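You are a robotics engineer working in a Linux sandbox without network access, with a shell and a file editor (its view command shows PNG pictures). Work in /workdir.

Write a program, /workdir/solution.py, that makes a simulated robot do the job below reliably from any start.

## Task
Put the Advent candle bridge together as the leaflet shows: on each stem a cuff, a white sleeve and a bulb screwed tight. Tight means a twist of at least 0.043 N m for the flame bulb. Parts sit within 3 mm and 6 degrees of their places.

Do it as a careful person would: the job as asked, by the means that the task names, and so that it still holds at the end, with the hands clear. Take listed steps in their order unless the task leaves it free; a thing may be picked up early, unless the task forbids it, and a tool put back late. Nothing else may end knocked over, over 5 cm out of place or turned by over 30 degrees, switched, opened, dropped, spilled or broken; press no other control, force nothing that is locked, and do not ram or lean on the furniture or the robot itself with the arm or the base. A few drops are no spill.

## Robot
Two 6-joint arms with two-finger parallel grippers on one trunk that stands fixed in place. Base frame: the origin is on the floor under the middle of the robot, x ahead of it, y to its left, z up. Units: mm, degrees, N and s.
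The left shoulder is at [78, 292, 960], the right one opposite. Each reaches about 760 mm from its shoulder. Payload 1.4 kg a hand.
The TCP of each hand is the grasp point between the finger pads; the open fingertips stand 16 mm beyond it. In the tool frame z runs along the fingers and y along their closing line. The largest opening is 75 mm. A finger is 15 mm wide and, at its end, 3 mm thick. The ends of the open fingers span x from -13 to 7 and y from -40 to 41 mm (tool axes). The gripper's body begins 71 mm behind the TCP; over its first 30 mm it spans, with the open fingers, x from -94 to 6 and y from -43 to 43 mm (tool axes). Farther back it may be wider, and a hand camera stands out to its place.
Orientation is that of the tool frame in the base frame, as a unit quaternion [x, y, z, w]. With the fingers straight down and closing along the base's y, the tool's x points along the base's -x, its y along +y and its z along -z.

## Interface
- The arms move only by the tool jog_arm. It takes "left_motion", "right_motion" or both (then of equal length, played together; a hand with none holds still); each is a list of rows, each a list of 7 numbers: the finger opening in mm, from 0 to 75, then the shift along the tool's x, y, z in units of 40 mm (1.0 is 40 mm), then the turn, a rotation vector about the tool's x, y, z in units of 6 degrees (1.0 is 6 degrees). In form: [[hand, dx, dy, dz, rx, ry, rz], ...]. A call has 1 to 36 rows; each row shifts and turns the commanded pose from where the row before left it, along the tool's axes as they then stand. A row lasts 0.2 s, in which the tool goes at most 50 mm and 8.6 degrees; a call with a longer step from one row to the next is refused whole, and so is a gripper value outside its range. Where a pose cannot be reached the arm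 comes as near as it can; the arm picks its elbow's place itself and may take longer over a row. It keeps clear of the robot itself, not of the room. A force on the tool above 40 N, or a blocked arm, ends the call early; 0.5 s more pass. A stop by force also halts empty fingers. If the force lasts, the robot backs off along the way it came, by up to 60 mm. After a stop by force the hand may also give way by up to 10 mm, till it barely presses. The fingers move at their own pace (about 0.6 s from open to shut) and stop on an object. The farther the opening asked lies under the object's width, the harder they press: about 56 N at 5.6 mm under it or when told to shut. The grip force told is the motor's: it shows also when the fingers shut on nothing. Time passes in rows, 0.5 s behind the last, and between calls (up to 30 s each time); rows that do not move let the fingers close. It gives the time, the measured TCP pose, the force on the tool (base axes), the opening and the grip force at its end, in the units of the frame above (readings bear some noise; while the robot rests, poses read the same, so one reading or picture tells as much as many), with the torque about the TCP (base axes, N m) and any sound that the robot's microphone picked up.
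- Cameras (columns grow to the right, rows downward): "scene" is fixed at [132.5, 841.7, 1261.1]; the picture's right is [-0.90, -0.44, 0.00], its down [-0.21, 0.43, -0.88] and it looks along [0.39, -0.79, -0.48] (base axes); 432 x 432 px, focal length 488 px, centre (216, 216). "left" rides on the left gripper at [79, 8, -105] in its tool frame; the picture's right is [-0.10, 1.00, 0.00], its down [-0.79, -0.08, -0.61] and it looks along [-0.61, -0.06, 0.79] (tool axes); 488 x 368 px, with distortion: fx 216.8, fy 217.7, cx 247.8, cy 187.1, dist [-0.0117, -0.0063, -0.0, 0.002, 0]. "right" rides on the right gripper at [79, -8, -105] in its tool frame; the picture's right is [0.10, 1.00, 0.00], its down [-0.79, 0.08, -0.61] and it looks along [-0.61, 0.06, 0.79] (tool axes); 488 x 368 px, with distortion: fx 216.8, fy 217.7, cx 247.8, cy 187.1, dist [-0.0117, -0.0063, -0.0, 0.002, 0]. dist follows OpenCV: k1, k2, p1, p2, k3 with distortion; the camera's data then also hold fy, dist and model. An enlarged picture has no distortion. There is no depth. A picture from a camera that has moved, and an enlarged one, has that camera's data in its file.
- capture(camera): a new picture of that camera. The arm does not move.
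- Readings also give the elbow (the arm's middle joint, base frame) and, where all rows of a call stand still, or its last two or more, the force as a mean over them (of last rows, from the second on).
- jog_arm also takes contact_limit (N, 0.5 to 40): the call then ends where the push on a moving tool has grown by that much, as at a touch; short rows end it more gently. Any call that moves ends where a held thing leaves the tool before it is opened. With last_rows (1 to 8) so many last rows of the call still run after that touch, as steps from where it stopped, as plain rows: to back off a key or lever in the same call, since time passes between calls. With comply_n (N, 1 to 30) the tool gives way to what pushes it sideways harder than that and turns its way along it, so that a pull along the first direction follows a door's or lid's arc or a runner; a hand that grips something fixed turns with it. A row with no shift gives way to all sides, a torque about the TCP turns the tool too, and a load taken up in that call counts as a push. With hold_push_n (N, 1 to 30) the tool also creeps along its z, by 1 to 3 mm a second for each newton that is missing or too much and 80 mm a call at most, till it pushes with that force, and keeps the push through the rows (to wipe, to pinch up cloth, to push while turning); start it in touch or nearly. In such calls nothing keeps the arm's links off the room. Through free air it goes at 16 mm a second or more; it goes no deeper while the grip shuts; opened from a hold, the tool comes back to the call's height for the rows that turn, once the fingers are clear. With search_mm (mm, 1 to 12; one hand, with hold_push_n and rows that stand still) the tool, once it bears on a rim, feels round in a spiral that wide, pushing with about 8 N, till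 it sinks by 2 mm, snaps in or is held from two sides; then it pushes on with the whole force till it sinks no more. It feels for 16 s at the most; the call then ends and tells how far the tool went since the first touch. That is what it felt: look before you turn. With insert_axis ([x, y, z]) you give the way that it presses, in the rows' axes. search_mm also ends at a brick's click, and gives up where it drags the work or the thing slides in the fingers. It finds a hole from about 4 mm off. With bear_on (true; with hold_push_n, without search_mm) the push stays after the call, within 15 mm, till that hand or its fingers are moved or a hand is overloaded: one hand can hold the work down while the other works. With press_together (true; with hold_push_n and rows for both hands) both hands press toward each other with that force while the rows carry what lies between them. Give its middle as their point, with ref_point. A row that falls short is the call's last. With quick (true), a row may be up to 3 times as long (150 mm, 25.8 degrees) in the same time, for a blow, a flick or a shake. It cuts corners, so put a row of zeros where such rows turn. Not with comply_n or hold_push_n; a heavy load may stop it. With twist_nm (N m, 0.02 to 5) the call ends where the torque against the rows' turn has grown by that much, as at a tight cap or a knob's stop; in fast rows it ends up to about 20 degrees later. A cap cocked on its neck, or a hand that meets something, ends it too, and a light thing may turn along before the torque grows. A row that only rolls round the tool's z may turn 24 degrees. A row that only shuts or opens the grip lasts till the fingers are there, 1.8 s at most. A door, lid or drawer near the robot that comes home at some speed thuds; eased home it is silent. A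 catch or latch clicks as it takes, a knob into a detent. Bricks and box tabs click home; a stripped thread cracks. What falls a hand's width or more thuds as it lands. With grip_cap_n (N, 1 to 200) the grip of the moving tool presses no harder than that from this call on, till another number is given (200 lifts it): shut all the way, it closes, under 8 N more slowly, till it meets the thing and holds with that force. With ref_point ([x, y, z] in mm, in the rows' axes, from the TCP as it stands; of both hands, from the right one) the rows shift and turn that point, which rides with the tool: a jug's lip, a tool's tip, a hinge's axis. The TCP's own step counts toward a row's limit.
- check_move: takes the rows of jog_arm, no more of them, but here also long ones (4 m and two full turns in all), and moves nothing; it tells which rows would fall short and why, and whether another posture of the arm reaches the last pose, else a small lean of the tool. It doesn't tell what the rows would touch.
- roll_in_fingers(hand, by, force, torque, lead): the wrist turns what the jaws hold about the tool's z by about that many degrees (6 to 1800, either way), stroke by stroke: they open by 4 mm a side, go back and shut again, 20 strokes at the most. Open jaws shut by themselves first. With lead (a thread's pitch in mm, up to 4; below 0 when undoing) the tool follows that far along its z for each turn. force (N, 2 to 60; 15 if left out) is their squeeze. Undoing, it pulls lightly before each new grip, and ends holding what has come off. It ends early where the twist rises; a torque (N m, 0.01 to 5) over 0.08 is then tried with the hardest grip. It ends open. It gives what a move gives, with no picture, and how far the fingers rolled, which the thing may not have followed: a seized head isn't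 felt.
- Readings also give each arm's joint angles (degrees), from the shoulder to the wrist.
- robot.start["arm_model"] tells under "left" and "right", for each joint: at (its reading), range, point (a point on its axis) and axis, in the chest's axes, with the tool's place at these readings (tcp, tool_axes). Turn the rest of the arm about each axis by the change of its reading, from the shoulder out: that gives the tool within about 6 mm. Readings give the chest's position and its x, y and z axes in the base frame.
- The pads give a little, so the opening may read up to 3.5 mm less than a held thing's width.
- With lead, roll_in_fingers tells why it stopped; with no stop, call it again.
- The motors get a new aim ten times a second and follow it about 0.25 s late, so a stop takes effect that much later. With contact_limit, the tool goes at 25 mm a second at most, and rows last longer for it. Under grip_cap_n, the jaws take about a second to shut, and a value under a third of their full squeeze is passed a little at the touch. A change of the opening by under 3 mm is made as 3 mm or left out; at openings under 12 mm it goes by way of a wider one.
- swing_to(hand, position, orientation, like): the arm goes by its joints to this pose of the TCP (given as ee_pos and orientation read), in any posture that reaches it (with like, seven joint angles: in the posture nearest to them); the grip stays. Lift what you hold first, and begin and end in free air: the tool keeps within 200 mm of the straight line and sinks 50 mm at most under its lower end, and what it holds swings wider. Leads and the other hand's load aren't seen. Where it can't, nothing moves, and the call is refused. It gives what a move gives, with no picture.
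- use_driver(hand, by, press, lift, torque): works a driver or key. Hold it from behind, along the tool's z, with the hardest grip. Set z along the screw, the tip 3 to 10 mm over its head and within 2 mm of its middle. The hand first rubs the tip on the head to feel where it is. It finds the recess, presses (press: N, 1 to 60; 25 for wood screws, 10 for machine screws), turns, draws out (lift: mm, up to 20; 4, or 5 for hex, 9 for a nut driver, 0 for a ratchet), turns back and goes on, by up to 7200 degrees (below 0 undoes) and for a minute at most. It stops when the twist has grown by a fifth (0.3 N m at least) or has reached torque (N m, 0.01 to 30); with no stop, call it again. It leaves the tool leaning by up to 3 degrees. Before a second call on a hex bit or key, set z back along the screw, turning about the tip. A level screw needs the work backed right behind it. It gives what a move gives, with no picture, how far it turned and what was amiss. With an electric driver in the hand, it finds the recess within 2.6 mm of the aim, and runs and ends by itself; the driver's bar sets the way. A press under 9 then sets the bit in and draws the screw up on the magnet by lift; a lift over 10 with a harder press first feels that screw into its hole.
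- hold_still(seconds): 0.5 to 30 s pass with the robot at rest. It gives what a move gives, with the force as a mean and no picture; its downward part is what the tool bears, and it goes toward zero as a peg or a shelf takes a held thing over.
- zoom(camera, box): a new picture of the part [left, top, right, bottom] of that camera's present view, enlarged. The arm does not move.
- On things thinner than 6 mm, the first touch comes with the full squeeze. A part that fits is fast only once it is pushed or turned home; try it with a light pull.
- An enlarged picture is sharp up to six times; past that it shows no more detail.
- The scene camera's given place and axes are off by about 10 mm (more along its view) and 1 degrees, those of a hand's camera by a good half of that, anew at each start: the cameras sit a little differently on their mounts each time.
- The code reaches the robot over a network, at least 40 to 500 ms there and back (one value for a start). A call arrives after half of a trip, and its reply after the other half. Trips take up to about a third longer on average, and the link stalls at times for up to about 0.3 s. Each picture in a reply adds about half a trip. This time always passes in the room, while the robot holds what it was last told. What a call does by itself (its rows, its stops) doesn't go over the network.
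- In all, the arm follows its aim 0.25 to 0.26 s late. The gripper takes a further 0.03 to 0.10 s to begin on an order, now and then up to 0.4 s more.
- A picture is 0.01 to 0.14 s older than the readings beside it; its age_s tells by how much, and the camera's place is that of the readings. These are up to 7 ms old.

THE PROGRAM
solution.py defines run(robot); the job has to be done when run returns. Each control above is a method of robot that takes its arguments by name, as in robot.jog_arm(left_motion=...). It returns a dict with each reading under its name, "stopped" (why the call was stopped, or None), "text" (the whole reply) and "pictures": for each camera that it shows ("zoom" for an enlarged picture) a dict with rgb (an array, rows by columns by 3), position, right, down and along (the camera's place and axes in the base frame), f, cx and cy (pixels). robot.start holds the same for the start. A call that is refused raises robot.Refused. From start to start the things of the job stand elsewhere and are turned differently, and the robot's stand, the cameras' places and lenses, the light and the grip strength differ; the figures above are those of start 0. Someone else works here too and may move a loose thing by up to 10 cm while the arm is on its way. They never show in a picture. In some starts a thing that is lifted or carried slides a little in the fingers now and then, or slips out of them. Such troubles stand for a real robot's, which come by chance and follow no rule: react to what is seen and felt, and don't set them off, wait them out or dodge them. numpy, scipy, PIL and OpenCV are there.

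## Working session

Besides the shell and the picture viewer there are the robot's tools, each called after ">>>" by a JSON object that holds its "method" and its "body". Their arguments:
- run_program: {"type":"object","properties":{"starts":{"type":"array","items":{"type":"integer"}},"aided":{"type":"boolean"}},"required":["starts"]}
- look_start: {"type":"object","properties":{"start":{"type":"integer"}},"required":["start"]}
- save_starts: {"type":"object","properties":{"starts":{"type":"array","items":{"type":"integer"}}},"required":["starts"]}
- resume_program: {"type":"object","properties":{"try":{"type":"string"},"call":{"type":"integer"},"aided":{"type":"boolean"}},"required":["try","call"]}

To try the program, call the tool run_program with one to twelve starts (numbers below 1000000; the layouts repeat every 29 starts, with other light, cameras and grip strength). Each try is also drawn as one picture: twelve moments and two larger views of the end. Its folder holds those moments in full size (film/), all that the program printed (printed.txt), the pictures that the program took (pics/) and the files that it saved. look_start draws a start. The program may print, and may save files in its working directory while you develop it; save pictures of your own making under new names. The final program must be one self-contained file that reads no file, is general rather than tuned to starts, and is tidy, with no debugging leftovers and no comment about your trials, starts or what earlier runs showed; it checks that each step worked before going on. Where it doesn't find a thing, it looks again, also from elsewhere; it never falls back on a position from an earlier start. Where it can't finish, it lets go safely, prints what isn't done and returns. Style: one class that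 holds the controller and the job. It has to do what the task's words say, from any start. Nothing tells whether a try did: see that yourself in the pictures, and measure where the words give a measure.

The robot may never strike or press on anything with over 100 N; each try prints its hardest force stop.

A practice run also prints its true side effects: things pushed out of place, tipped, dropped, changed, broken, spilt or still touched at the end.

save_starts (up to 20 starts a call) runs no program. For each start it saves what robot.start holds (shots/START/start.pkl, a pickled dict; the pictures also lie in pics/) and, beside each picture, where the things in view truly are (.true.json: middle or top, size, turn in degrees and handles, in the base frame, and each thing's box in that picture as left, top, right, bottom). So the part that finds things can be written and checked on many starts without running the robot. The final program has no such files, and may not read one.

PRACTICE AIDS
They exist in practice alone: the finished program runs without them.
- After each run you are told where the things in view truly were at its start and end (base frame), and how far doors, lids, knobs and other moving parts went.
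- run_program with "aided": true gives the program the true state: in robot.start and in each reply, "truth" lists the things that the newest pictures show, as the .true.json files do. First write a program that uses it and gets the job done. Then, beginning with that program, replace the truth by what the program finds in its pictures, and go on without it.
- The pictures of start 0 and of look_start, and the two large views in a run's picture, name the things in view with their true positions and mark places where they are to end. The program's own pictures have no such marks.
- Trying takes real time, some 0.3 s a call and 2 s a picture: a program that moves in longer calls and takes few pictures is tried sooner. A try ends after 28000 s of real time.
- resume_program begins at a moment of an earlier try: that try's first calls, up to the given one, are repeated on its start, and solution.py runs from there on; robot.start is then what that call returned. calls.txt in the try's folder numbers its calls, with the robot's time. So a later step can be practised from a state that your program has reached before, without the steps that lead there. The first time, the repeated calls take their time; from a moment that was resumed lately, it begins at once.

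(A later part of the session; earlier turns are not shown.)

```bash
cd /workdir && cat src/a_head.py src/b_shapes.py src/c_vision.py
```

```text
"""Puts the Advent candle bridge together: a cuff, a sleeve and a tight bulb on each of its stems.

Units are mm, degrees, N and s. Poses are 4 x 4 matrices, and most helpers also take stacks of
them. The hand cameras find everything by fitting known shapes to the edges in their pictures;
the base and the boards double as targets from which the errors of the arms are learnt.
"""
from itertools import product
from types import SimpleNamespace as Record

import cv2
import numpy as np
from scipy.ndimage import gaussian_filter1d
from scipy.spatial import ConvexHull
from scipy.spatial.transform import Rotation

X, Y, Z = np.eye(3)
TABLE = 740.0


# ------------------------------------------------------------------ poses

def norm(v):
    return np.linalg.norm(v, axis=-1)


def unit(v):
    return v / (norm(v)[..., None] + 1e-12)


def shift(v):
    v = np.asarray(v, float)
    pose = np.tile(np.eye(4), v.shape[:-1] + (1, 1))
    pose[..., :3, 3] = v
    return pose


def turn(axis, angle=1.0):
    """The rotation by the vector axis * angle."""
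    v = np.radians(np.asarray(angle, float)[..., None] * axis)
    pose = shift(0 * v)
    pose[..., :3, :3] = Rotation.from_rotvec(v.reshape(-1, 3)).as_matrix().reshape(v.shape + (3,))
    return pose


def nudge(v):
    """The pose given by a shift and a rotation vector."""
    return shift(v[..., :3]) @ turn(v[..., 3:])


def twist(pose):
    """The shift and the rotation vector of a pose."""
    v = Rotation.from_matrix(pose[..., :3, :3].reshape(-1, 3, 3)).as_rotvec()
    return np.concatenate([place(pose), np.degrees(v).reshape(place(pose).shape)], -1)


def lifted(pose, height):
    return shift(np.multiply.outer(height, Z)) @ pose


def inverse(pose):
    return np.linalg.inv(pose)


def place(pose):
    return pose[..., :3, 3]


def axis_of(pose):
    return pose[..., :3, 2]


def carry(pose, points):
    return points @ np.swapaxes(pose[..., :3, :3], -1, -2) + place(pose)[..., None, :]


def heading(v):
    return np.degrees(np.arctan2(v[..., 1], v[..., 0]))


def slope(v):
    """The angle of a direction from straight up."""
    return np.degrees(np.arctan2(norm(v[..., :2]), v[..., 2]))


def wrap(angle, period=360):
    return (angle + period / 2) % period - period / 2


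def along(point, direction):
    """A pose at the point with its z in that direction and its y level."""
    return shift(point) @ turn(Z, heading(direction)) @ turn(Y, slope(direction))


def on_table(spot):
    """The pose of a thing that stands on the table at (x, y, turn)."""
    spot = np.asarray(spot, float)
    return shift(spot * [1, 1, 0] + TABLE * Z) @ turn(Z, spot[..., 2])


def tool_at(point, azimuth, lean):
    """A tool that points down and leans towards the azimuth, its camera on the underside."""
    return shift(point) @ turn(Z, azimuth) @ turn(Y, 180 - np.asarray(lean))


def combos(*ranges):
    return [a.ravel().astype(float) for a in np.meshgrid(*ranges, indexing='ij')]


# ------------------------------------------------------------------ arms

LOW = np.array([-148, -88, 24, -88, -88, -118.0])
HIGH = np.array([148, 118, 175, 88, 88, 118.0])
JOINT_AXES = (Z, Y, Y, Y, X, Z)
JOINT_ZEROS = (0, 0, -90, -90, 0, 0)
LINKS = shift([(0, 0, 0), (20, 0, 0), (0, 0, 264), (245, 0, 60), (0, 0, -74), (0, 0, 0)])
FLANGE = turn(Y, 180) @ shift([44, 0, 166.3])
MASSES = ((1, 1.47, (0, 0, 132)), (2, 1.0, (122, 0, 30)), (3, 0.47, (0, 0, -74)),
          (4, 0.4, (0, 0, -31)), (5, 0.6, (-9, 0, -81)))
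# What may be wrong with an arm: joint offsets, sag per N m, play, its mount, the camera's mount.
ARM_DOUBT = np.array([1.5, 1.5, 1.5, 3, 3, 3, 0.01, 0.1, 0.1, 0.3, 0.8, 0.8] + [0.15] * 6
                     + [10, 6, 6, 0.4, 0.8, 0.1] + [6, 6, 6, 0.5, 0.5, 0.5])
POSE_DOUBT = np.array([1, 1, 1, 0.15, 0.15, 0.15])
# How each joint trails its aim: by friction and by sag, both of which grow with its torque.
FRICTION = np.array([[0.27, 0.2, 0.15, 0.34, 0.42, 0.37], [0, 0.075, 0.055, 0.1, 0.36, 0]])
SAG = np.array([[0, 0.06, 0.05, 0, 0, 0], [0, 0.01, 0, 0.06, 0.22, 0]])
STIFFNESS = np.radians([80, 80, 80, 10, 10, 10])


def links(q):
    """The poses of the six links and of the tool, from the arm's mount."""
    poses = [np.eye(4)]
    for j in range(6):
        poses.append(poses[-1] @ LINKS[j] @ turn(JOINT_AXES[j], q[..., j] + JOINT_ZEROS[j]))
    return poses[1:] + [poses[-1] @ FLANGE]


def joints_for(pose):
    """The joint angles for a tool pose from the arm's mount; nan where it is out of reach."""
    wrist = pose @ inverse(FLANGE)
    centre = place(wrist)
    yaw = heading(centre)
    m = turn(Z, -yaw) @ wrist
    pitch = np.arctan2(m[..., 0, 2], m[..., 2, 2])
    r, z = norm(centre[..., :2]) + 74 * np.sin(pitch) - 20, centre[..., 2] + 74 * np.cos(pitch)
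    upper, fore = 264, np.hypot(245, 60)
    cosine = (r * r + z * z - upper ** 2 - fore ** 2) / (2 * upper * fore)
    bend = np.arccos(np.where(abs(cosine) <= 1, cosine, np.nan))
    shoulder = np.arctan2(r, z) - np.arctan2(fore * np.sin(bend), upper + fore * np.cos(bend))
    elbow = bend + np.arctan2(60, 245)
    return wrap(np.degrees(np.stack([
        np.radians(yaw), shoulder, elbow, pitch - shoulder - elbow + np.pi,
        -np.arcsin(np.clip(m[..., 1, 2], -1, 1)), np.arctan2(m[..., 1, 0], m[..., 1, 1])], -1)))


def leeway(q):
    """How far the joints are from their nearest limit."""
    return np.nan_to_num(np.minimum(q - LOW, HIGH - q).min(-1), nan=-99)


def torques(q, masses=MASSES):
    """The torque that the weight of the masses (link, kg, centre) puts on each joint."""
    poses = links(q)
    torque = np.zeros(q.shape)
    for link, mass, centre in masses:
        point = place(poses[link] @ shift(centre))
        for j in range(min(link, 5) + 1):
            lever = np.cross(poses[j][..., :3, :3] @ JOINT_AXES[j], point - place(poses[j]))
            torque[..., j] -= mass * 9.81e-3 * lever[..., 2]
    return torque


def joint_errors(torque, errors):
    return errors[..., :6] + errors[..., 6:12] * torque + errors[..., 12:18] * np.tanh(torque / 0.05)


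def jacobian(q):
    """The tool's shift and turn per degree of each joint."""
    poses = links(q)
    axes = np.array([pose[:3, :3] @ axis for pose, axis in zip(poses, JOINT_AXES)])
    levers = place(poses[6]) - place(np.array(poses[:6]))
    return np.hstack([np.radians(np.cross(axes, levers)), axes]).T


# ------------------------------------------------------------------ shapes

def box(length, width, bottom, top, x=0.0, y=0.0):
    return np.array(list(product((x - length / 2, x + length / 2),
                                 (y - width / 2, y + width / 2), (bottom, top))))


def lathe(profile, x=0.0, y=0.0):
    angles = np.arange(28) * np.pi / 14
    return np.array([(x + 1.004 * r * np.cos(a), y + 1.004 * r * np.sin(a), z)
                     for r, z in profile for a in angles])


def post(radius, bottom, top, x=0.0, y=0.0):
    return lathe([(radius, bottom), (radius, top)], x, y)


def mouth(radius, z, x=0.0, y=0.0):
    """The rim of a hole, as a very flat disc."""
    return 'hole', post(radius, z - 0.03, z + 0.03, x, y)


def shape(pieces, spacing):
    """A body of convex pieces (colour, corners), with samples along all their edges."""
    solids, rows = [], []
    for index, (colour, corners) in enumerate(pieces):
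        hull = ConvexHull(corners)
        centre = (corners.min(0) + corners.max(0)) / 2
        solids.append(Record(colour=colour, corners=corners[hull.vertices], centre=centre,
                             radius=norm(corners - centre).max(),
                             planes=np.unique(hull.equations.round(5), axis=0)))
        for face, corner in product(range(len(hull.simplices)), range(3)):
            other = hull.neighbors[face, corner]
            one, two = hull.equations[[face, other]]
            if other > face and one[:3] @ two[:3] < 0.99999:
                a, b = corners[np.delete(hull.simplices[face], corner)]
                count = max(1, round(norm(b - a) / spacing))
                rows += [np.r_[a + (b - a) * (k + 0.5) / count, unit(b - a), one, two, index,
                               min(spacing, norm(b - a))] for k in range(count)]
    rows = np.array(rows)
    colours = np.array([solid.colour for solid in solids])[rows[:, 14].astype(int)]
    keep = np.ones(len(rows), bool)
    for index, solid in enumerate(solids):
        inside = (rows[:, :3] @ solid.planes[:, :3].T + solid.planes[:, 3]).max(1) < 0.05
        keep &= ~(inside & (rows[:, 14] != index) & (colours == solid.colour))
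    rows = rows[keep]
    return Record(solids=solids, points=rows[:, :3], tangents=rows[:, 3:6], one=rows[:, 6:10],
                  two=rows[:, 10:14], owner=rows[:, 14], lengths=rows[:, 15], colours=colours[keep])


def board(rows=(), way=1):
    return shape([('wood', box(279.4, 209.4, 0, 8))] + [piece for y in rows for piece in (
        ('peg', post(14, 8, 22, -5 * way, y)), mouth(5.7, 22, -5 * way, y),
        ('peg', post(7.5, 8, 24, 90 * way, y)))], 4)


def cuff(colour):
    return shape([(colour, lathe([(17, -7), (20, -4), (20, 4), (17, 7)])),
                  mouth(9.3, 7), mouth(9.3, -7)], 2)


def finger(side, sections):
    """The corners of a finger between sections (z, back, front, thickness), from its pad."""
    return np.array([(x, side * y, z) for z, back, front, thick in sections
                     for x in (back, front) for y in (0, thick)])


STEM_TOPS = np.array([(62.0 * k, 0, 155.0 - 20 * abs(k)) for k in range(-2, 3)])
STEM_LENGTH = 85
BASE_MASS = 0.87
STEM_CUFFS = ('green', 'gold', 'green', 'gold', 'green')
BASE = shape([('red', box(323, 79, 0, 12.3))]
             + [('red', box(309.3 - 124 * k, 59.2, (12.3, 30, 50)[k], 30 + 20 * k)) for k in range(3)]
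             + [piece for x, _, z in STEM_TOPS for piece in (
                 ('steel', post(7.8, z - STEM_LENGTH, z - 11.4, x)),
                 ('black', post(7.75, z - 11.4, z, x)), mouth(5.3, z, x))], 4)
SLAB = board()
BOARDS = [board(rows, way) for rows in ((-62, 0, 62), (-37, 37)) for way in (1, -1)]
FINGER = ((14.2, 6.7, -4.8, 2.8), (-13.2, 7, -26.4, 7.55), (-30, 7.2, -46, 14.4), (-58, 7, -94, 28))
FINGERS = [shape([('finger', finger(side, FINGER[k:k + 2])) for k in range(3)], 2) for side in (-1, 1)]
GRIPPER = shape([('gripper', box(104, 96, -101, -66, -43))], 50)
# Each kind of part about its middle, z along its axis; a bulb's z points to its tip. From the top
# of its stem, seat is where its middle belongs and depth how far the hand leads its lower end.
KINDS = {
    'green': Record(name='green cuff', shape=cuff('green'), half=7, radius=20, stems=(0, 4, 2), seat=-78, depth=40),
    'gold': Record(name='gold cuff', shape=cuff('gold'), half=7, radius=20, stems=(1, 3), seat=-78, depth=40),
    'white': Record(name='sleeve', half=35, radius=11, stems=(0, 4, 1, 3, 2), seat=-36, depth=40, shape=shape([
        ('white', post(11, -35, 35)), mouth(8.9, 35), mouth(8.9, -35)], 2)),
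    'bulb': Record(name='bulb', half=26.5, radius=8.5, stems=(0, 4, 1, 3, 2), seat=17, depth=4, shape=shape([
        ('bulb', lathe([(8.22, -16.5), (8.5, -1.3), (4.95, 16.8), (1.14, 26.5)])),
        ('steel', lathe([(2.5, -25.3), (4.6, -23.2), (4.6, -16.5)]))], 2)),
}
THREAD = 6      # how far a bulb sinks as it is screwed in
PITCH = 2

# ------------------------------------------------------------------ pictures

def project(view, points):
    """The pixels of points that are given in the camera's frame."""
    return view.f * points[..., :2] / np.maximum(points[..., 2:], 1) + view.centre


def sample(image, pixels, border=cv2.BORDER_REPLICATE):
    pixels = np.clip(pixels, -999, 9999).astype(np.float32)
    return cv2.remap(image, pixels[..., 0], pixels[..., 1], cv2.INTER_LINEAR, borderMode=border)


def ramp(value, zero, one):
    return np.clip((value - zero) / (one - zero), 0, 1)


def cover(view, bodies, grow=0):
    """The mask of the pixels that the bodies (shape, pose in the camera's frame) take up."""
    mask = np.zeros(view.rgb.shape[:2], np.uint8)
    for body, pose in bodies:
        for solid in body.solids:
            corners = carry(pose, solid.corners)
            if corners[:, 2].max() > 10:
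                pixels = np.clip(project(view, corners), -4000, 4000).round().astype(np.int32)
                cv2.fillConvexPoly(mask, cv2.convexHull(pixels), 1)
    return cv2.dilate(mask, np.ones((2 * grow + 1,) * 2, np.uint8)) > 0


def crosses(solid, eye, points, beyond=1.0):
    """Which of the sight lines from the eye to the points pass through the solid."""
    rays = points - eye
    hit = norm(np.cross(unit(rays), solid.centre - eye)) < solid.radius
    height = solid.planes[:, :3] @ eye + solid.planes[:, 3] + 0.05
    rate = rays[hit] @ solid.planes[:, :3].T
    reached = -height / np.where(rate == 0, 1e-12, rate)
    hit[hit] = np.where(rate < 0, reached, 0).max(1) < np.where(rate < 0, beyond, reached).min(1)
    return hit


def visible_edges(view, bodies, index, outer=False):
    """The edge samples of one of the bodies that show in the view; outer: its main colour's outline."""
    body, pose = bodies[index]
    eye = inverse(pose)[:, 3]
    one, two = body.one @ eye > 0, body.two @ eye > 0
    crease = one & two & ((body.one * body.two)[:, :3].sum(1) < 0.8)
    colour = body.solids[0].colour
    seen = np.flatnonzero((one != two) & (body.colours == colour) if outer else (one != two) | crease)
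    pixels = project(view, carry(pose, body.points[seen]))
    seen = seen[((pixels > 3) & (pixels < np.array(view.rgb.shape[1::-1]) - 4)).all(1)]
    outward = unit((body.one + body.two)[seen, :3])
    clear = np.ones(len(seen), bool)
    for k, (other, other_pose) in enumerate(bodies):
        into = inverse(other_pose)
        points = carry(into @ pose, body.points[seen] + 0.15 * outward)
        for n, solid in enumerate(other.solids):
            if solid.colour != 'hole':
                hit = crosses(solid, place(into), points, 9.0 if outer and k == index else 1.0)
                clear &= ~hit | ((k == index) & (body.owner[seen] == n))
    seen, outward = seen[clear], outward[clear]
    points = body.points[seen]
    pixels = project(view, carry(pose, points))
    tangent = project(view, carry(pose, points + 0.1 * body.tangents[seen])) - pixels
    normals = unit(tangent) @ [[0, 1], [-1, 0]]
    normals *= np.sign(((project(view, carry(pose, points + 0.1 * outward)) - pixels) * normals).sum(1))[:, None]
    weights = np.minimum(norm(tangent) * 10 * body.lengths[seen] / 4, 1) * np.where(crease[seen], 0.4, 1)
    return Record(points=points, pixels=pixels, normals=normals, weights=weights, rim=~crease[seen],
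                  amount=weights @ ~crease[seen], found=0.0, swell=0.0, colour=colour)


def find_edges(image, pixels, normals, reach):
    """Offsets and strengths of the three clearest edges along each normal.

    In a colour picture any edge counts, in a map of one colour only that colour's end."""
    steps = np.arange(-reach - 2, reach + 2.01, 0.5)
    line = pixels[:, None] + steps[:, None] * normals[:, None]
    aside = (normals @ [[0, 1], [-1, 0]])[:, None]
    profile = sum(sample(image, line + k * aside) for k in (-1, 0, 1)) / 3
    blur = 1.6 if image.ndim == 3 else 2 + reach / 5
    change = gaussian_filter1d(profile, blur, axis=1, order=1, mode='nearest') * blur
    change = norm(change) if image.ndim == 3 else -100 * change
    before, at, after = change[:, 3:-5], change[:, 4:-4], change[:, 5:-3]
    peaks = np.where((at > before) & (at >= after), np.maximum(at, 0), 0)
    best = np.arange(len(pixels))[:, None], np.argsort(-peaks, axis=1)[:, :3]
    bend = np.minimum(before[best] - 2 * at[best] + after[best], -1e-6)
    offsets = steps[4:-4][best[1]] + np.clip((before[best] - after[best]) / bend / 4, -0.5, 0.5)
    return offsets, peaks[best] / (peaks[best] + 10)


def fit(scenes, x, mean, information, use_colour=True):
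    """Adjusts the numbers x, within their prior, till the bodies match their pictures.

    scenes(stack of x) lists (view, [(shape, stack of poses in the camera's frame)], wanted),
    where wanted tells which bodies to match; the others only hide things. The search begins
    as wide as the prior asks for, by colour, and narrows to the sharp edges. Gives x, what
    the pictures add to its information, and the edges of each wanted body."""
    reach, doubt = np.inf, np.linalg.inv(information)
    while True:
        by_colour = use_colour and 6 < reach < np.inf
        edges = []
        for view, stacks, wanted in scenes(x + 0.01 * np.eye(len(x) + 1, len(x), -1)):
            bodies = [(body, np.reshape(stack, (-1, 4, 4))[0]) for body, stack in stacks]
            for index in wanted:
                edge = visible_edges(view, bodies, index, by_colour)
                moved = project(view, carry(stacks[index][1][1:], edge.points)) - edge.pixels
                edge.slopes = (moved * edge.normals).sum(2).T / 0.01
                edge.image = view.colours[edge.colour] if by_colour else view.rgb
                edges.append(edge)
        seen = [edge for edge in edges if len(edge.points)]
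        if not seen:
            return x, 0 * information, edges
        if reach == np.inf:
            slopes = np.vstack([edge.slopes for edge in seen])
            reach = np.clip(2.5 * np.sqrt(np.percentile((slopes @ doubt * slopes).sum(1), 80)), 3.5, 36)
            continue
        for edge in seen:
            edge.offsets, edge.strengths = find_edges(edge.image, edge.pixels, edge.normals, round(reach))
        step = 0 * x
        for spread in np.array([0.6, 0.45, 0.3, 0.25]) * reach:
            terms = [weigh(edge, step, spread, reach) for edge in seen]
            gained = sum(square for square, _ in terms)
            step = np.linalg.solve(information + gained, information @ (mean - x) + sum(pull for _, pull in terms))
        x = x + step
        if reach == 2:
            return x, gained, edges
        reach = max(2, 0.65 * reach)


def weigh(edge, step, spread, reach):
    """One body's terms of the normal equations. Edges count the more, the nearer they lie to
    where the step puts them; blur may have swollen or shrunk the whole outline a little."""
    miss = edge.offsets - (edge.slopes @ step + edge.swell * edge.rim)[:, None]
    votes = edge.strengths * np.exp(-0.5 * (miss / spread) ** 2)
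    votes *= (edge.weights * 0.3 / spread ** 2 / (votes.sum(1) + 0.15))[:, None]
    slopes = np.column_stack([edge.slopes, edge.rim])
    square, pull = slopes.T * votes.sum(1) @ slopes, slopes.T @ (votes * edge.offsets).sum(1)
    stiffness = square[-1, -1] + 1 / 0.4 ** 2
    give = square[-1, :-1] / stiffness
    edge.swell = pull[-1] / stiffness - give @ step
    edge.found = edge.weights @ (edge.rim & ((abs(miss) < 0.5 * reach) & (edge.strengths > 0.2)).any(1))
    return square[:-1, :-1] - np.outer(square[-1, :-1], give), pull[:-1] - give * pull[-1]


def share_found(edges):
    """The part of the bodies' outlines that the pictures bear out."""
    return sum(edge.found for edge in edges) / (sum(edge.amount for edge in edges) + 1)


def colour_maps(rgb):
    """How much each pixel looks like each of the materials, from 0 to 1."""
    r, g, b = np.moveaxis(np.log(cv2.GaussianBlur(rgb, (0, 0), 0.8) + 8), -1, 0)
    finger = ramp(np.maximum(r, g), 4.7, 4.2)
    reddish, bluish, light = r - g + 0.05, b - g + 0.27, g - 5.0
    # The table, or else the wood, shows the cast and the exposure of this picture.
    table = (abs(reddish) < 0.11) & (abs(bluish) < 0.2) & (light > -0.6)
    wood = (abs(reddish - 0.32) < 0.12) & (abs(bluish + 0.2) < 0.3) & (light > -0.6)
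    for sure, usual in ((table, (0, 0, 0)), (wood, (0.32, -0.2, -0.06))):
        if sure.mean() > 0.04:
            reddish, bluish, light = (tint - np.median(tint[sure]) + value
                                      for tint, value in zip((reddish, bluish, light), usual))
            break
    warm = reddish + 0.25 * bluish
    if wood.mean() > 0.02:
        warm = warm * 0.26 / np.clip(np.median(warm[wood]), 0.2, 0.32)
    red = ramp(reddish + 0.55 * bluish, 0.35, 0.5) * ramp(r, 3.4, 3.8)
    pale = ramp(warm, 0.04, 0.08) * ramp(warm, 0.25, 0.2)
    return {'finger': finger, 'red': red,
            'table': ramp(reddish + 0.1 * bluish, 0.1, 0.06) * ramp(reddish, -0.2, -0.12) * ramp(light, -1.4, -1),
            'wood': ramp(reddish, 0.15, 0.23) * (1 - red) * ramp(light, -1, -0.6),
            'green': ramp(reddish + 0.1 * bluish, -0.09, -0.2) * ramp(light, -1.8, -1.4),
            'gold': ramp(bluish - 0.9 * np.minimum(light, 0), -0.35, -0.6) * ramp(reddish, 0.1, 0.2) * (1 - red),
            'white': ramp(warm, 0.04, 0.08) * ramp(warm, 0.29, 0.24) * ramp(bluish - 0.5 * np.minimum(light, 0), -0.1, 0.02),
            'bulb': pale * ramp(bluish, -0.02, -0.14) * ramp(light, -0.6, -0.3),
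            'hole': ramp(light, -0.5, -1.0)}


# ------------------------------------------------------------------ top views

CELL = 2.0
WORKTOP = (200, 800, -740, 740)


def ground(area, height=TABLE):
    """The points of a level grid over the area (x from, x to, y from, y to)."""
    xs, ys = np.meshgrid(np.arange(area[0], area[1], CELL), np.arange(area[2], area[3], CELL), indexing='ij')
    return np.stack([xs, ys, 0 * xs + height], -1)


def from_above(views, colour, points):
    """The evidence (-1 to 1) for a colour at a grid of points; 0 where no view shows them."""
    total, weight = 0, 0
    for view in views:
        seen = carry(inverse(view.camera), points).astype(np.float32)
        pixels = project(view, seen)
        trust = sample(view.free, pixels, cv2.BORDER_CONSTANT) * np.minimum(300 / norm(seen), 1.5) ** 3
        total, weight = total + trust * (2 * sample(view.colours[colour], pixels) - 1), weight + trust
    return (total / (weight + 0.02)).astype(np.float32)


def match(views, points, template, count):
    """The spots of a grid that suit a template best, as (score, point, turn).

    A layer of the template is (colour, height, weight, inside), inside(x, y) being its form."""
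    tops = {layer[:2]: None for layer in template.layers}
    tops = {(colour, height): from_above(views, colour, points + height * Z) for colour, height in tops}
    offsets = ground((-template.size, template.size + 1) * 2)
    scores, turns = np.full(points.shape[:2], -9.0), np.zeros(points.shape[:2])
    for angle in template.turns:
        x, y, _ = np.moveaxis(carry(turn(Z, -angle), offsets), -1, 0)
        score = sum(cv2.filter2D(tops[colour, height], -1, weight * inside(x, y) / inside(x, y).sum(),
                                 borderType=cv2.BORDER_CONSTANT)
                    for colour, height, weight, inside in template.layers)
        turns[score > scores] = angle
        scores = np.maximum(scores, score)
    found = []
    for _ in range(count):
        best = np.unravel_index(scores.argmax(), scores.shape)
        found.append((scores[best], points[best], turns[best]))
        scores[norm(points - points[best]) < template.apart] = -9
    return found


def oblong(length, width):
    return lambda x, y: (abs(x) <= length / 2) & (abs(y) <= width / 2)


def ring(inner, outer):
    return lambda x, y: (np.hypot(x, y) >= inner) & (np.hypot(x, y) <= outer)


def flame(more):
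    return lambda x, y: (x > -16 - more) & (abs(y) <= np.minimum(8, (30 - x) / 3.4) + more) & (x < 26 + more)


def without(whole, hole):
    return lambda x, y: whole(x, y) & ~hole(x, y)


BASE_TEMPLATE = Record(size=170, apart=100, turns=range(0, 180, 6), layers=[
    ('red', 8, 0.4, oblong(320, 76)), ('red', 28, 0.3, oblong(310, 58)),
    ('red', 48, 0.2, oblong(186, 58)), ('red', 68, 0.1, oblong(62, 58))])
BOARD_TEMPLATE = Record(size=200, apart=220, turns=range(-90, 90, 4), layers=[
    ('wood', 8, 0.5, without(oblong(280, 210), oblong(240, 170))),
    ('table', 4, 0.5, without(oblong(312, 242), oblong(280, 210)))])
# The ways in which parts rest: the slope of their axis, and how far that may be off.
PART_TEMPLATES = [
    Record(kind=colour, slope=0, sway=14, size=30, apart=30, turns=[0], layers=[
        (colour, 11, 0.65, ring(10, 19)), (colour, 11, -0.35, ring(24, 30))]) for colour in ('green', 'gold')
] + [
    Record(kind='white', slope=0, sway=1, size=22, apart=18, turns=[0], layers=[
        ('hole', 70, 0.35, ring(0, 6)), ('white', 70, 0.25, ring(0, 10)), ('white', 55, 0.1, ring(0, 8)),
        ('hole', 70, -0.15, ring(10, 16)), ('white', 70, -0.15, ring(15, 22))]),
    Record(kind='white', slope=90, sway=10, size=46, apart=20, turns=range(0, 180, 10), layers=[
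        ('white', 13, 0.55, oblong(64, 16)), ('white', 13, -0.45, without(oblong(86, 38), oblong(74, 26)))]),
    Record(kind='bulb', slope=94, sway=7, size=36, apart=16, turns=range(0, 360, 12), layers=[
        ('bulb', 8, 0.6, flame(-1)), ('bulb', 8, -0.4, without(flame(7), flame(2)))]),
]
```

```bash
cd /workdir && cat src/d_room.py src/e_class.py src/f_model.py src/g_see.py
```

```text
# ------------------------------------------------------------------ keeping clear

def block(pose, half):
    """An obstacle: a box with these half sizes, or a cylinder (radius, half length)."""
    return Record(into=inverse(pose), half=np.array(half, float), centre=place(pose), radius=norm(np.array(half)))


def blocks_of(body, pose):
    """The pieces of a body as obstacles."""
    return [block(pose @ shift(solid.centre), np.ptp(solid.corners, axis=0)[(len(solid.corners) > 8):] / 2)
            for solid in body.solids if solid.colour != 'hole']


def stand(front, width):
    """The leaflet, which leans back from its lower edge."""
    return block(front @ turn(Y, 22) @ shift([100, 0, 160]), (100, width / 2, 160))


ROBOT_BEAM = block(shift([40, 0, 838]), (135, 430, 62))


def distance(obstacles, points):
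    """How far the points are from the nearest obstacle; below 0 inside one."""
    flat = np.reshape(points, (-1, 3))
    least = np.full(len(flat), 99.0)
    for obstacle in obstacles:
        near = np.flatnonzero((abs(flat - obstacle.centre) < obstacle.radius + 99).all(1))
        local = abs(carry(obstacle.into, flat[near]))
        if len(obstacle.half) == 2:
            local = np.column_stack([norm(local[:, :2]), local[:, 2]])
        beyond = local - obstacle.half
        least[near] = np.minimum(least[near], norm(np.maximum(beyond, 0)) + np.minimum(beyond.max(1), 0))
    return least.reshape(np.shape(points)[:-1])


def finger_balls():
    """Balls (x, y, z, radius) that fill a finger, y counting outward from its pad."""
    heights, *measures = np.array(FINGER)[::-1].T
    balls = []
    for z in (12.8, 8, 2, -5, -13, -22, -33, -46):
        back, front, thick = (np.interp(z, heights, values) for values in measures)
        count = int((back - front - thick) / max(thick, 5)) + 2
        balls += [(x, thick / 2, z, thick / 2 + (12.8 - z) / 20)
                  for x in np.linspace(front + thick / 2, back - thick / 2, count)]
    return np.array(balls)


FINGER_BALLS = finger_balls()
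# With some room to spare: the gripper's body, its motor, the camera and its bracket ...
HAND_BALLS = np.array([(x, y, -78, 26) for x in (-77, -44, -11) for y in (-42, -14, 14, 42)]
                      + [(-44, 0, z, 38) for z in (-115, -150, -185)]
                      + [(88, y, -118, 23) for y in (-9, 9)] + [(x, 0, -125, 18) for x in (5, 30, 55)], float)
# ... and, by link, the forearm and the wrist.
ARM_BALLS = ((2, np.array([(x, 0, 60, 50) for x in (90, 145, 195, 245)], float)),
             (3, np.array([(x, 0, -74, 42) for x in (-50, 50)], float)))


def part_balls(kind):
    """Balls that fill a part."""
    if kind in STEM_CUFFS:
        return np.c_[post(13, 0, 0)[:28:3], np.full(10, 8)]
    size = KINDS[kind]
    return np.array([(0, 0, z, size.radius) for z in np.linspace(5 - size.half, size.half - 5, 6)])


def grasps(kind, pose):
    """The ways to take a part: tool poses, the part's pose in each, openings and costs."""
    size, axis = KINDS[kind], axis_of(pose)
    if kind in STEM_CUFFS or abs(axis[2]) > 0.7:
        azimuth, lean, depth, more = combos(range(-180, 180, 10), range(-20, 51, 10),
                                            (7, 5, 3) if kind in STEM_CUFFS else (12,), (13, 8))
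        tool = tool_at(np.zeros(3), azimuth, lean)
        across = tool[:, :3, 1]
        tool = turn(unit(np.cross(axis, across)), np.degrees(np.arcsin(across @ axis))) @ tool
        offset, skew = np.full(len(lean), 0.0 if kind in STEM_CUFFS else 20.0 * np.sign(axis[2])), 0 * lean
        cost = abs(lean - 15) / 60 + abs(across @ axis) * 3
    else:
        way, skew, lean, depth, offset, more = combos(
            (0, 180), (0, -20, 20, -40, 40, -55, 55), range(-40, 51, 5), (7, 5.5, 4),
            (-5, -10) if kind == 'bulb' else (-18, 0, 18), (11, 7))
        tool = tool_at(np.zeros(3), heading(axis) + way + skew, lean)
        cost = abs(skew) / 10 + (offset == -10) * 0.5
    across = np.radians(abs(skew))
    opening = np.minimum(2 * size.radius / np.cos(across) + 14 * np.tan(across) + more, 75)
    spot = np.column_stack([1 - 0.39 * depth + np.clip(lean / 12, -2, 3), 0 * depth, 14.2 - depth])
    held_at = place(pose) + offset[:, None] * axis
    # A part that lies askew turns into line as the fingers shut.
    grips = shift(spot) @ inverse(turn(Z, -skew) @ tool) @ shift(-held_at) @ pose
    return shift(held_at) @ tool @ shift(-spot), grips, opening, cost + np.maximum(7 - depth, 0) ** 2 / 5 + (more < 10) * 1.2


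# ------------------------------------------------------------------ the job

LIFT = 65       # above a loose part, to look at it and to leave with it
HOVER = 10      # between a held part and its stem while the camera compares them
RETREAT = 50    # above a stem, to come to it and to leave it
SQUEEZE = 20
SCREW_SPOT = np.array([-1.5, 0, 6])     # of the pads, where they hold a bulb to turn it
# Where the left tool looks over the table from (x, y, z, azimuth, lean); the right one mirrors it.
SURVEY = ((330, 130, 960, -15, 8), (400, 240, 960, -80, -15), (380, 40, 955, -105, 5), (370, 130, 960, 50, 10),
          (500, 290, 950, -10, 22), (430, 350, 955, 95, -10), (430, 480, 955, -85, -20), (330, 450, 960, 15, 0))


class CandleBridge:
    """Controls both arms and does the job. A step that goes wrong raises RuntimeError."""

    def __init__(self, robot):
        self.robot = robot
        self.reply = robot.start
        self.arms = [Record(name=name, side=side, slots=slice(30 * k, 30 * k + 30),
                            mount=shift([60, 300 * side, 960]), stray=np.eye(4), parked=False,
                            held=None, load=0.0, opening=75)
                     for k, (name, side) in enumerate((('left', 1), ('right', -1)))]
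        self.marks = [Record(shape=None, slots=slice(60 + 3 * k, 63 + 3 * k)) for k in range(3)]
        self.base = self.marks[0]
        self.mean = np.zeros(69)
        self.information = np.diag(np.r_[ARM_DOUBT, ARM_DOUBT, np.ones(9)] ** -2.0)
        self.surveyed = False
        self.base_lost = False
        self.parts = []
        self.mounted = []
        self.rim = np.array([[-1.0, 0, 200]])
        self.leaflet = stand(on_table([600, 0, 0]), 1400)
    # -------------------------------------------------------------- where things are

    def joints(self, arm):
        """The arm's joint angles, made finer with the reading of the tool's pose."""
        a = self.reply[arm.name + '_joint angles']
        q = np.array([-arm.side * a[0], a[1], a[3], a[4], arm.side * (a[5] - 90), arm.side * a[6]])
        read = shift(self.reply[arm.name + '_ee_pos'])
        read[:3, :3] = Rotation.from_quat(self.reply[arm.name + '_orientation']).as_matrix()
        own = arm.mount @ links(q)[6]
        miss = np.r_[place(read) - place(own), twist(read @ inverse(own))[3:], np.zeros(6)]
        noise = np.repeat([0.05, 0.035, 0.03], [3, 3, 6])
        slopes = np.vstack([jacobian(q), np.eye(6)])
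        return q + np.linalg.lstsq(slopes / noise[:, None], miss / noise, rcond=None)[0]

    def arm_poses(self, arm, q, state=None):
        """Where the links and the tool truly are at these joint readings."""
        errors = (self.mean if state is None else state)[..., arm.slots]
        mount = arm.mount @ nudge(errors[..., 18:24])
        return [mount @ pose for pose in links(q + joint_errors(torques(q), errors))]

    def tool(self, arm):
        return self.arm_poses(arm, self.joints(arm))[6] @ arm.stray

    def solve(self, arm, pose):
        """The joint readings at which the tool truly has this pose."""
        errors = self.mean[arm.slots]
        q = joints_for(inverse(arm.mount @ nudge(errors[18:24])) @ pose)
        return q - joint_errors(torques(np.nan_to_num(q)), errors)

    def lens(self, view, state):
        """The camera's true pose on the tool."""
        at = place(view.lens)
        return shift(at) @ nudge(state[..., view.arm.slots][..., 24:]) @ shift(-at) @ view.lens

    def pose_of(self, mark):
        return on_table(self.mean[mark.slots])

    def on_stem(self, stem, height):
        return self.pose_of(self.base) @ lifted(shift(STEM_TOPS[stem]), height)

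    def loosen(self, mark, doubt, spot=None):
        """Admits that the base or a board may have moved that far, or to about that spot."""
        covariance = np.linalg.inv(self.information)
        covariance[mark.slots, mark.slots] += np.diag([doubt, doubt, doubt / 2.5]) ** 2
        self.information = np.linalg.inv(covariance)
        if spot is not None:
            self.mean[mark.slots] = spot

    # -------------------------------------------------------------- seeing

    def view_from(self, arm, picture):
        """A picture without distortion, with its colours and the pose it was taken from."""
        rgb = picture['rgb'].astype(np.float32)
        centre = np.array([picture['cx'], picture['cy']]) - 0.5
        if 'dist' in picture:
            true, ideal = (np.array([[picture['f'], 0, centre[0]], [0, fy, centre[1]], [0, 0, 1]])
                           for fy in (picture['fy'], picture['f']))
            maps = cv2.initUndistortRectifyMap(true, np.array(picture['dist']), None, ideal,
                                               rgb.shape[1::-1], cv2.CV_32F)
            rgb = cv2.remap(rgb, *maps, cv2.INTER_CUBIC, borderMode=cv2.BORDER_REPLICATE).clip(0, 255)
        q = self.joints(arm)
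        read = shift(picture['position'])
        read[:3, :3] = Rotation.from_matrix(np.array([picture[k] for k in ('right', 'down', 'along')]).T).as_matrix()
        view = Record(arm=arm, q=q, rgb=rgb, f=picture['f'], centre=centre, colours=colour_maps(rgb),
                      lens=inverse(arm.mount @ links(q)[6]) @ read, told=(0, 0), located=False,
                      hand=[(body, shift(side * self.reply[arm.name + '_opening'] / 2 * Y))
                            for body, side in zip(FINGERS, (-1, 1))] + [(GRIPPER, np.eye(4))])
        if arm.held:
            view.hand.append((KINDS[arm.held.kind].shape, arm.held.grip))
        self.settle_view(view, twist(arm.stray))
        return view

    def settle_view(self, view, stray):
        """Notes the poses of the tool and the camera, and which pixels the hand leaves free."""
        lens = self.lens(view, self.mean)
        view.tool = self.arm_poses(view.arm, view.q)[6] @ nudge(stray)
        view.camera = view.tool @ lens
        hand = [(body, inverse(lens) @ pose) for body, pose in view.hand]
        view.free = (~cover(view, hand, round(view.f / 70))).astype(np.float32)

    def locate(self, view, marks=None, fingers=False):
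        """Matches the base and the boards in a view, and learns from it if they fit.

        Tells whether they do, and notes those that don't. What the view told before is taken back."""
        marks = [mark for mark in self.marks if mark.shape] if marks is None else marks
        bodies = [(mark, mark.shape, np.eye(4)) for mark in marks] + [
            (self.base, KINDS[part.kind].shape, lifted(shift(STEM_TOPS[part.stem]), part.height))
            for part in self.mounted if marks]
        wanted = range(2) if fingers else range(len(bodies))

        def scenes(x):
            from_tool = inverse(self.lens(view, x))
            from_world = from_tool @ inverse(self.arm_poses(view.arm, view.q, x)[6] @ nudge(x[:, -6:]))
            return [(view, [(body, from_world @ on_table(x[:, mark.slots]) @ pose) for mark, body, pose in bodies]
                     + [(body, from_tool @ pose) for body, pose in view.hand], wanted)]

        rest = self.information - view.told[0]
        mean = np.linalg.solve(rest, self.information @ self.mean - view.told[1])
        prior = np.diag(np.r_[0 * mean, POSE_DOUBT ** -2.0])
        prior[:-6, :-6] = rest
        x, gained, view.edges = fit(scenes, np.r_[self.mean, np.zeros(6)], np.r_[mean, np.zeros(6)], prior)
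        groups = [(mark, [edge for edge, body in zip(view.edges, bodies) if body[0] is mark]) for mark in marks]
        view.misfits = [mark for mark, edges in groups
                        if sum(edge.amount for edge in edges) > 60 and share_found(edges) < 0.45]
        view.located = share_found(view.edges) > 0.55 and not view.misfits
        if view.located:
            self.mean, self.information = x[:-6], np.linalg.inv(np.linalg.inv(prior + gained)[:-6, :-6])
            view.told = (self.information - rest, self.information @ self.mean - rest @ mean)
        for part in self.mounted:
            part.pose = self.on_stem(part.stem, part.height)
        self.settle_view(view, x[-6:] * view.located)
        return view.located

    def find_base(self, view):
        """Looks for the base in one view, however wrong the camera's pose may still be."""
        score, point, angle = match([view], ground((200, 700, -560, 560)), BASE_TEMPLATE, 1)[0]
        if score < 0.5:
            return False
        saved = self.mean.copy(), self.information, self.base.shape
        self.base.shape = BASE
        self.loosen(self.base, 40, [*point[:2], angle])
        if not self.locate(view, [self.base]):
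            self.mean, self.information, self.base.shape = saved
        return view.located

    def find_boards(self, views):
        """Looks for the boards that are not known yet, at first as bare slabs."""
        for score, point, angle in match(views, ground(WORKTOP), BOARD_TEMPLATE, 2):
            known = [self.mean[mark.slots][:2] for mark in self.marks[1:] if mark.shape]
            if score > 0.35 and len(known) < 2 and all(norm(other - point[:2]) > 200 for other in known):
                edges, spot = self.fit_spot(views, SLAB, np.r_[point[:2], angle], 6)
                if share_found(edges) > 0.45:
                    self.marks[1 + len(known)].shape = SLAB
                    self.loosen(self.marks[1 + len(known)], 5, spot)

    def tell_boards(self, views):
        """Decides which holders and pegs each bare slab has."""
        for mark in self.marks[1:]:
            if mark.shape is SLAB:
                mark.shape = max(BOARDS, key=lambda body: share_found(
                    self.fit_spot(views, body, self.mean[mark.slots], 0.3)[0]))

    def fit_spot(self, views, body, spot, doubt):
        """Fits a thing that stands on the table to located views: its edges and its spot."""
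        def scenes(x):
            return [(view, [(body, inverse(view.camera) @ on_table(x))] + self.in_the_way(view, body), [0])
                    for view in views]

        spot, _, edges = fit(scenes, spot, spot, np.diag([1, 1, 6.0]) / doubt ** 2)
        return edges, spot

    def in_the_way(self, view, but=None):
        """The hand and the base, in the camera's frame."""
        bodies = [(body, view.tool @ pose) for body, pose in view.hand] + [(BASE, self.pose_of(self.base))]
        return [(body, inverse(view.camera) @ pose) for body, pose in bodies if body is not but]

    def floor(self, points):
        """The height of the table or the board under the points."""
        height = np.full(points.shape[:-1], TABLE)
        for mark in self.marks[1:]:
            if mark.shape:
                x, y, _ = np.moveaxis(carry(inverse(self.pose_of(mark)), points), -1, 0)
                height[oblong(279, 209)(x, y)] = TABLE + 8
        return height

    def rested(self, kind, pose):
        """The pose, lifted or lowered till the part rests on the table or a board."""
        points = carry(pose, KINDS[kind].shape.points)
        return shift((self.floor(points) - points[:, 2]).max() * Z) @ pose

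    def fit_part(self, views, kind, pose, sway):
        """Fits a loose part that rests near the pose, its axis within about sway degrees."""
        body = KINDS[kind].shape
        near = [(KINDS[part.kind].shape, part.pose) for part in self.parts
                if 15 < norm(place(part.pose) - place(pose)) < 120]
        hiding = [self.in_the_way(view) + [(other, inverse(view.camera) @ at) for other, at in near] for view in views]

        def scenes(x):
            moved = shift(x[:, :3]) @ pose @ turn(x[:, 3:] @ [X, Y])
            return [(view, [(body, inverse(view.camera) @ moved)] + others, [0]) for view, others in zip(views, hiding)]

        for spread in ([3, 3, 2, sway, sway], [2, 2, 0.6, sway / 2, sway / 2]):
            pose = self.rested(kind, pose)
            x, _, edges = fit(scenes, np.zeros(5), np.zeros(5), np.diag(np.array(spread) ** -2.0), False)
            pose = shift(x[:3]) @ pose @ turn(x[3:] @ [X, Y])
        return Record(kind=kind, pose=along(place(pose), axis_of(pose)), edges=edges,
                      merit=self.merit(views, hiding, kind, pose, edges))

    @staticmethod
    def merit(views, hiding, kind, pose, edges):
        """How well the views bear a part out, by its edges and its colour: 1.5 or more if it is there."""
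        inside, around = [], []
        for view, others in zip(views, hiding):
            main = [(Record(solids=KINDS[kind].shape.solids[:1]), inverse(view.camera) @ pose)]
            free = ~cover(view, others)
            inside.append(view.colours[kind][cover(view, main) & free])
            around.append(view.colours[kind][cover(view, main, 4) & ~cover(view, main, 1) & free])
        tint, halo = (np.concatenate(values).sum() / (sum(map(len, values)) + 20) for values in (inside, around))
        return share_found(edges) * 1.5 + tint - halo

    def best_fit(self, views, kind, pose, sway):
        """Like fit_part, but also tries a lying part slid along, and a bulb the other way round."""
        starts = [np.eye(4)]
        if slope(axis_of(pose)) > 45:
            starts += [shift(-8 * Z), shift(8 * Z)] if kind != 'bulb' else [
                turn(Z, 180) @ turn(Y, 2 * slope(axis_of(pose))) @ shift(slide * Z) for slide in (0, 8)]
        return max((self.fit_part(views, kind, pose @ start, sway) for start in starts), key=lambda part: part.merit)

    def facing(self, views, point, count=4):
        """The views that show a point best."""
        def distance(view):
            seen = place(inverse(view.camera) @ shift(point))
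            shown = sample(view.free, project(view, seen)[None, None], cv2.BORDER_CONSTANT)[0, 0] > 0.5
            return norm(seen) if shown else np.inf

        return [view for view in sorted(views, key=distance)[:count] if distance(view) < 600]

    def missing(self, kind):
        held = [arm.held for arm in self.arms if arm.held]
        return len(KINDS[kind].stems) - sum(part.kind == kind for part in self.parts + self.mounted + held)

    def find_parts(self, views, area=WORKTOP):
        """Looks for the loose parts that are still missing."""
        points = ground(area)
        points[..., 2] = self.floor(points)
        for kind in [kind for kind in KINDS if self.missing(kind)]:
            known = [(KINDS[part.kind].shape, part.pose) for part in self.parts + self.mounted]
            for view in views:
                bodies = self.in_the_way(view) + [(body, inverse(view.camera) @ pose) for body, pose in known]
                view.free = (~cover(view, bodies, 1)).astype(np.float32)
            guesses = [(score, self.rested(kind, shift(point) @ turn(Z, angle) @ turn(Y, template.slope)), template.sway)
                       for template in PART_TEMPLATES if template.kind == kind
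                       for score, point, angle in match(views, points, template, len(KINDS[kind].stems) + 3)]
            found = [self.best_fit(near, kind, pose, sway) for score, pose, sway in guesses
                     if score > 0.15 and self.vacant(kind, pose) and (near := self.facing(views, place(pose), 3))]
            for part in sorted(found, key=lambda part: -part.merit):
                if part.merit > 1.25 and self.missing(kind) and self.vacant(kind, part.pose):
                    self.parts.append(part)

    def vacant(self, kind, pose):
        """Whether a part in this pose would be on the table, apart from the leaflet and the known parts."""
        if self.inland(place(pose)) < -5 or distance([self.leaflet], place(pose)) < 0:
            return False

        def core(kind, pose):
            steps = np.linspace(-1, 1, 15)[:, None] * max(KINDS[kind].half - KINDS[kind].radius, 0)
            return place(pose) + steps * axis_of(pose)

        return all(norm(core(kind, pose)[:, None] - core(part.kind, part.pose)).min()
                   > 0.65 * (KINDS[kind].radius + KINDS[part.kind].radius) for part in self.parts + self.mounted)

    def map_table(self, views):
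        """Finds the table's rim and the leaflet's stand."""
        points = ground((160, 900, -800, 800))
        top = cv2.morphologyEx((from_above(views, 'table', points) > 0.3).astype(np.uint8), cv2.MORPH_OPEN, np.ones((5, 5)))
        count, labels, stats, _ = cv2.connectedComponentsWithStats(top)
        if count > 1:
            sizes = stats[1:, cv2.CC_STAT_AREA]
            self.rim = ConvexHull(points[np.isin(labels, 1 + np.flatnonzero(sizes > 0.1 * sizes.max()))][:, :2]).equations
        paper = ((from_above(views, 'white', points) > 0) & (points[..., 0] > 560)).astype(np.uint8)
        paper = cv2.morphologyEx(cv2.morphologyEx(paper, cv2.MORPH_OPEN, np.ones((3, 3))), cv2.MORPH_CLOSE, np.ones((9, 9)))
        count, labels, stats, _ = cv2.connectedComponentsWithStats(cv2.morphologyEx(paper, cv2.MORPH_OPEN, np.ones((17, 17))))
        if count > 1:
            paper = labels == 1 + stats[1:, cv2.CC_STAT_AREA].argmax()
            columns = np.flatnonzero(paper.any(0))
            front = points[paper.argmax(0)[columns], columns]
            frames = turn(Z, np.arange(-40, 41))
            depth = carry(inverse(frames), front)[..., 0]
            depth -= np.percentile(depth, 15, axis=1)[:, None]
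            best = (abs(depth) < 6).sum(1).argmax()
            ends = front[abs(depth[best]) < 6][[0, -1]]
            self.leaflet = stand(shift(ends.mean(0)) @ frames[best], max(norm(ends[1] - ends[0]) + 30, 380))

    def inland(self, points):
        """How far the points are inside the table's rim."""
        return -(points[..., :2] @ self.rim[:, :2].T + self.rim[:, 2]).max(-1)
```

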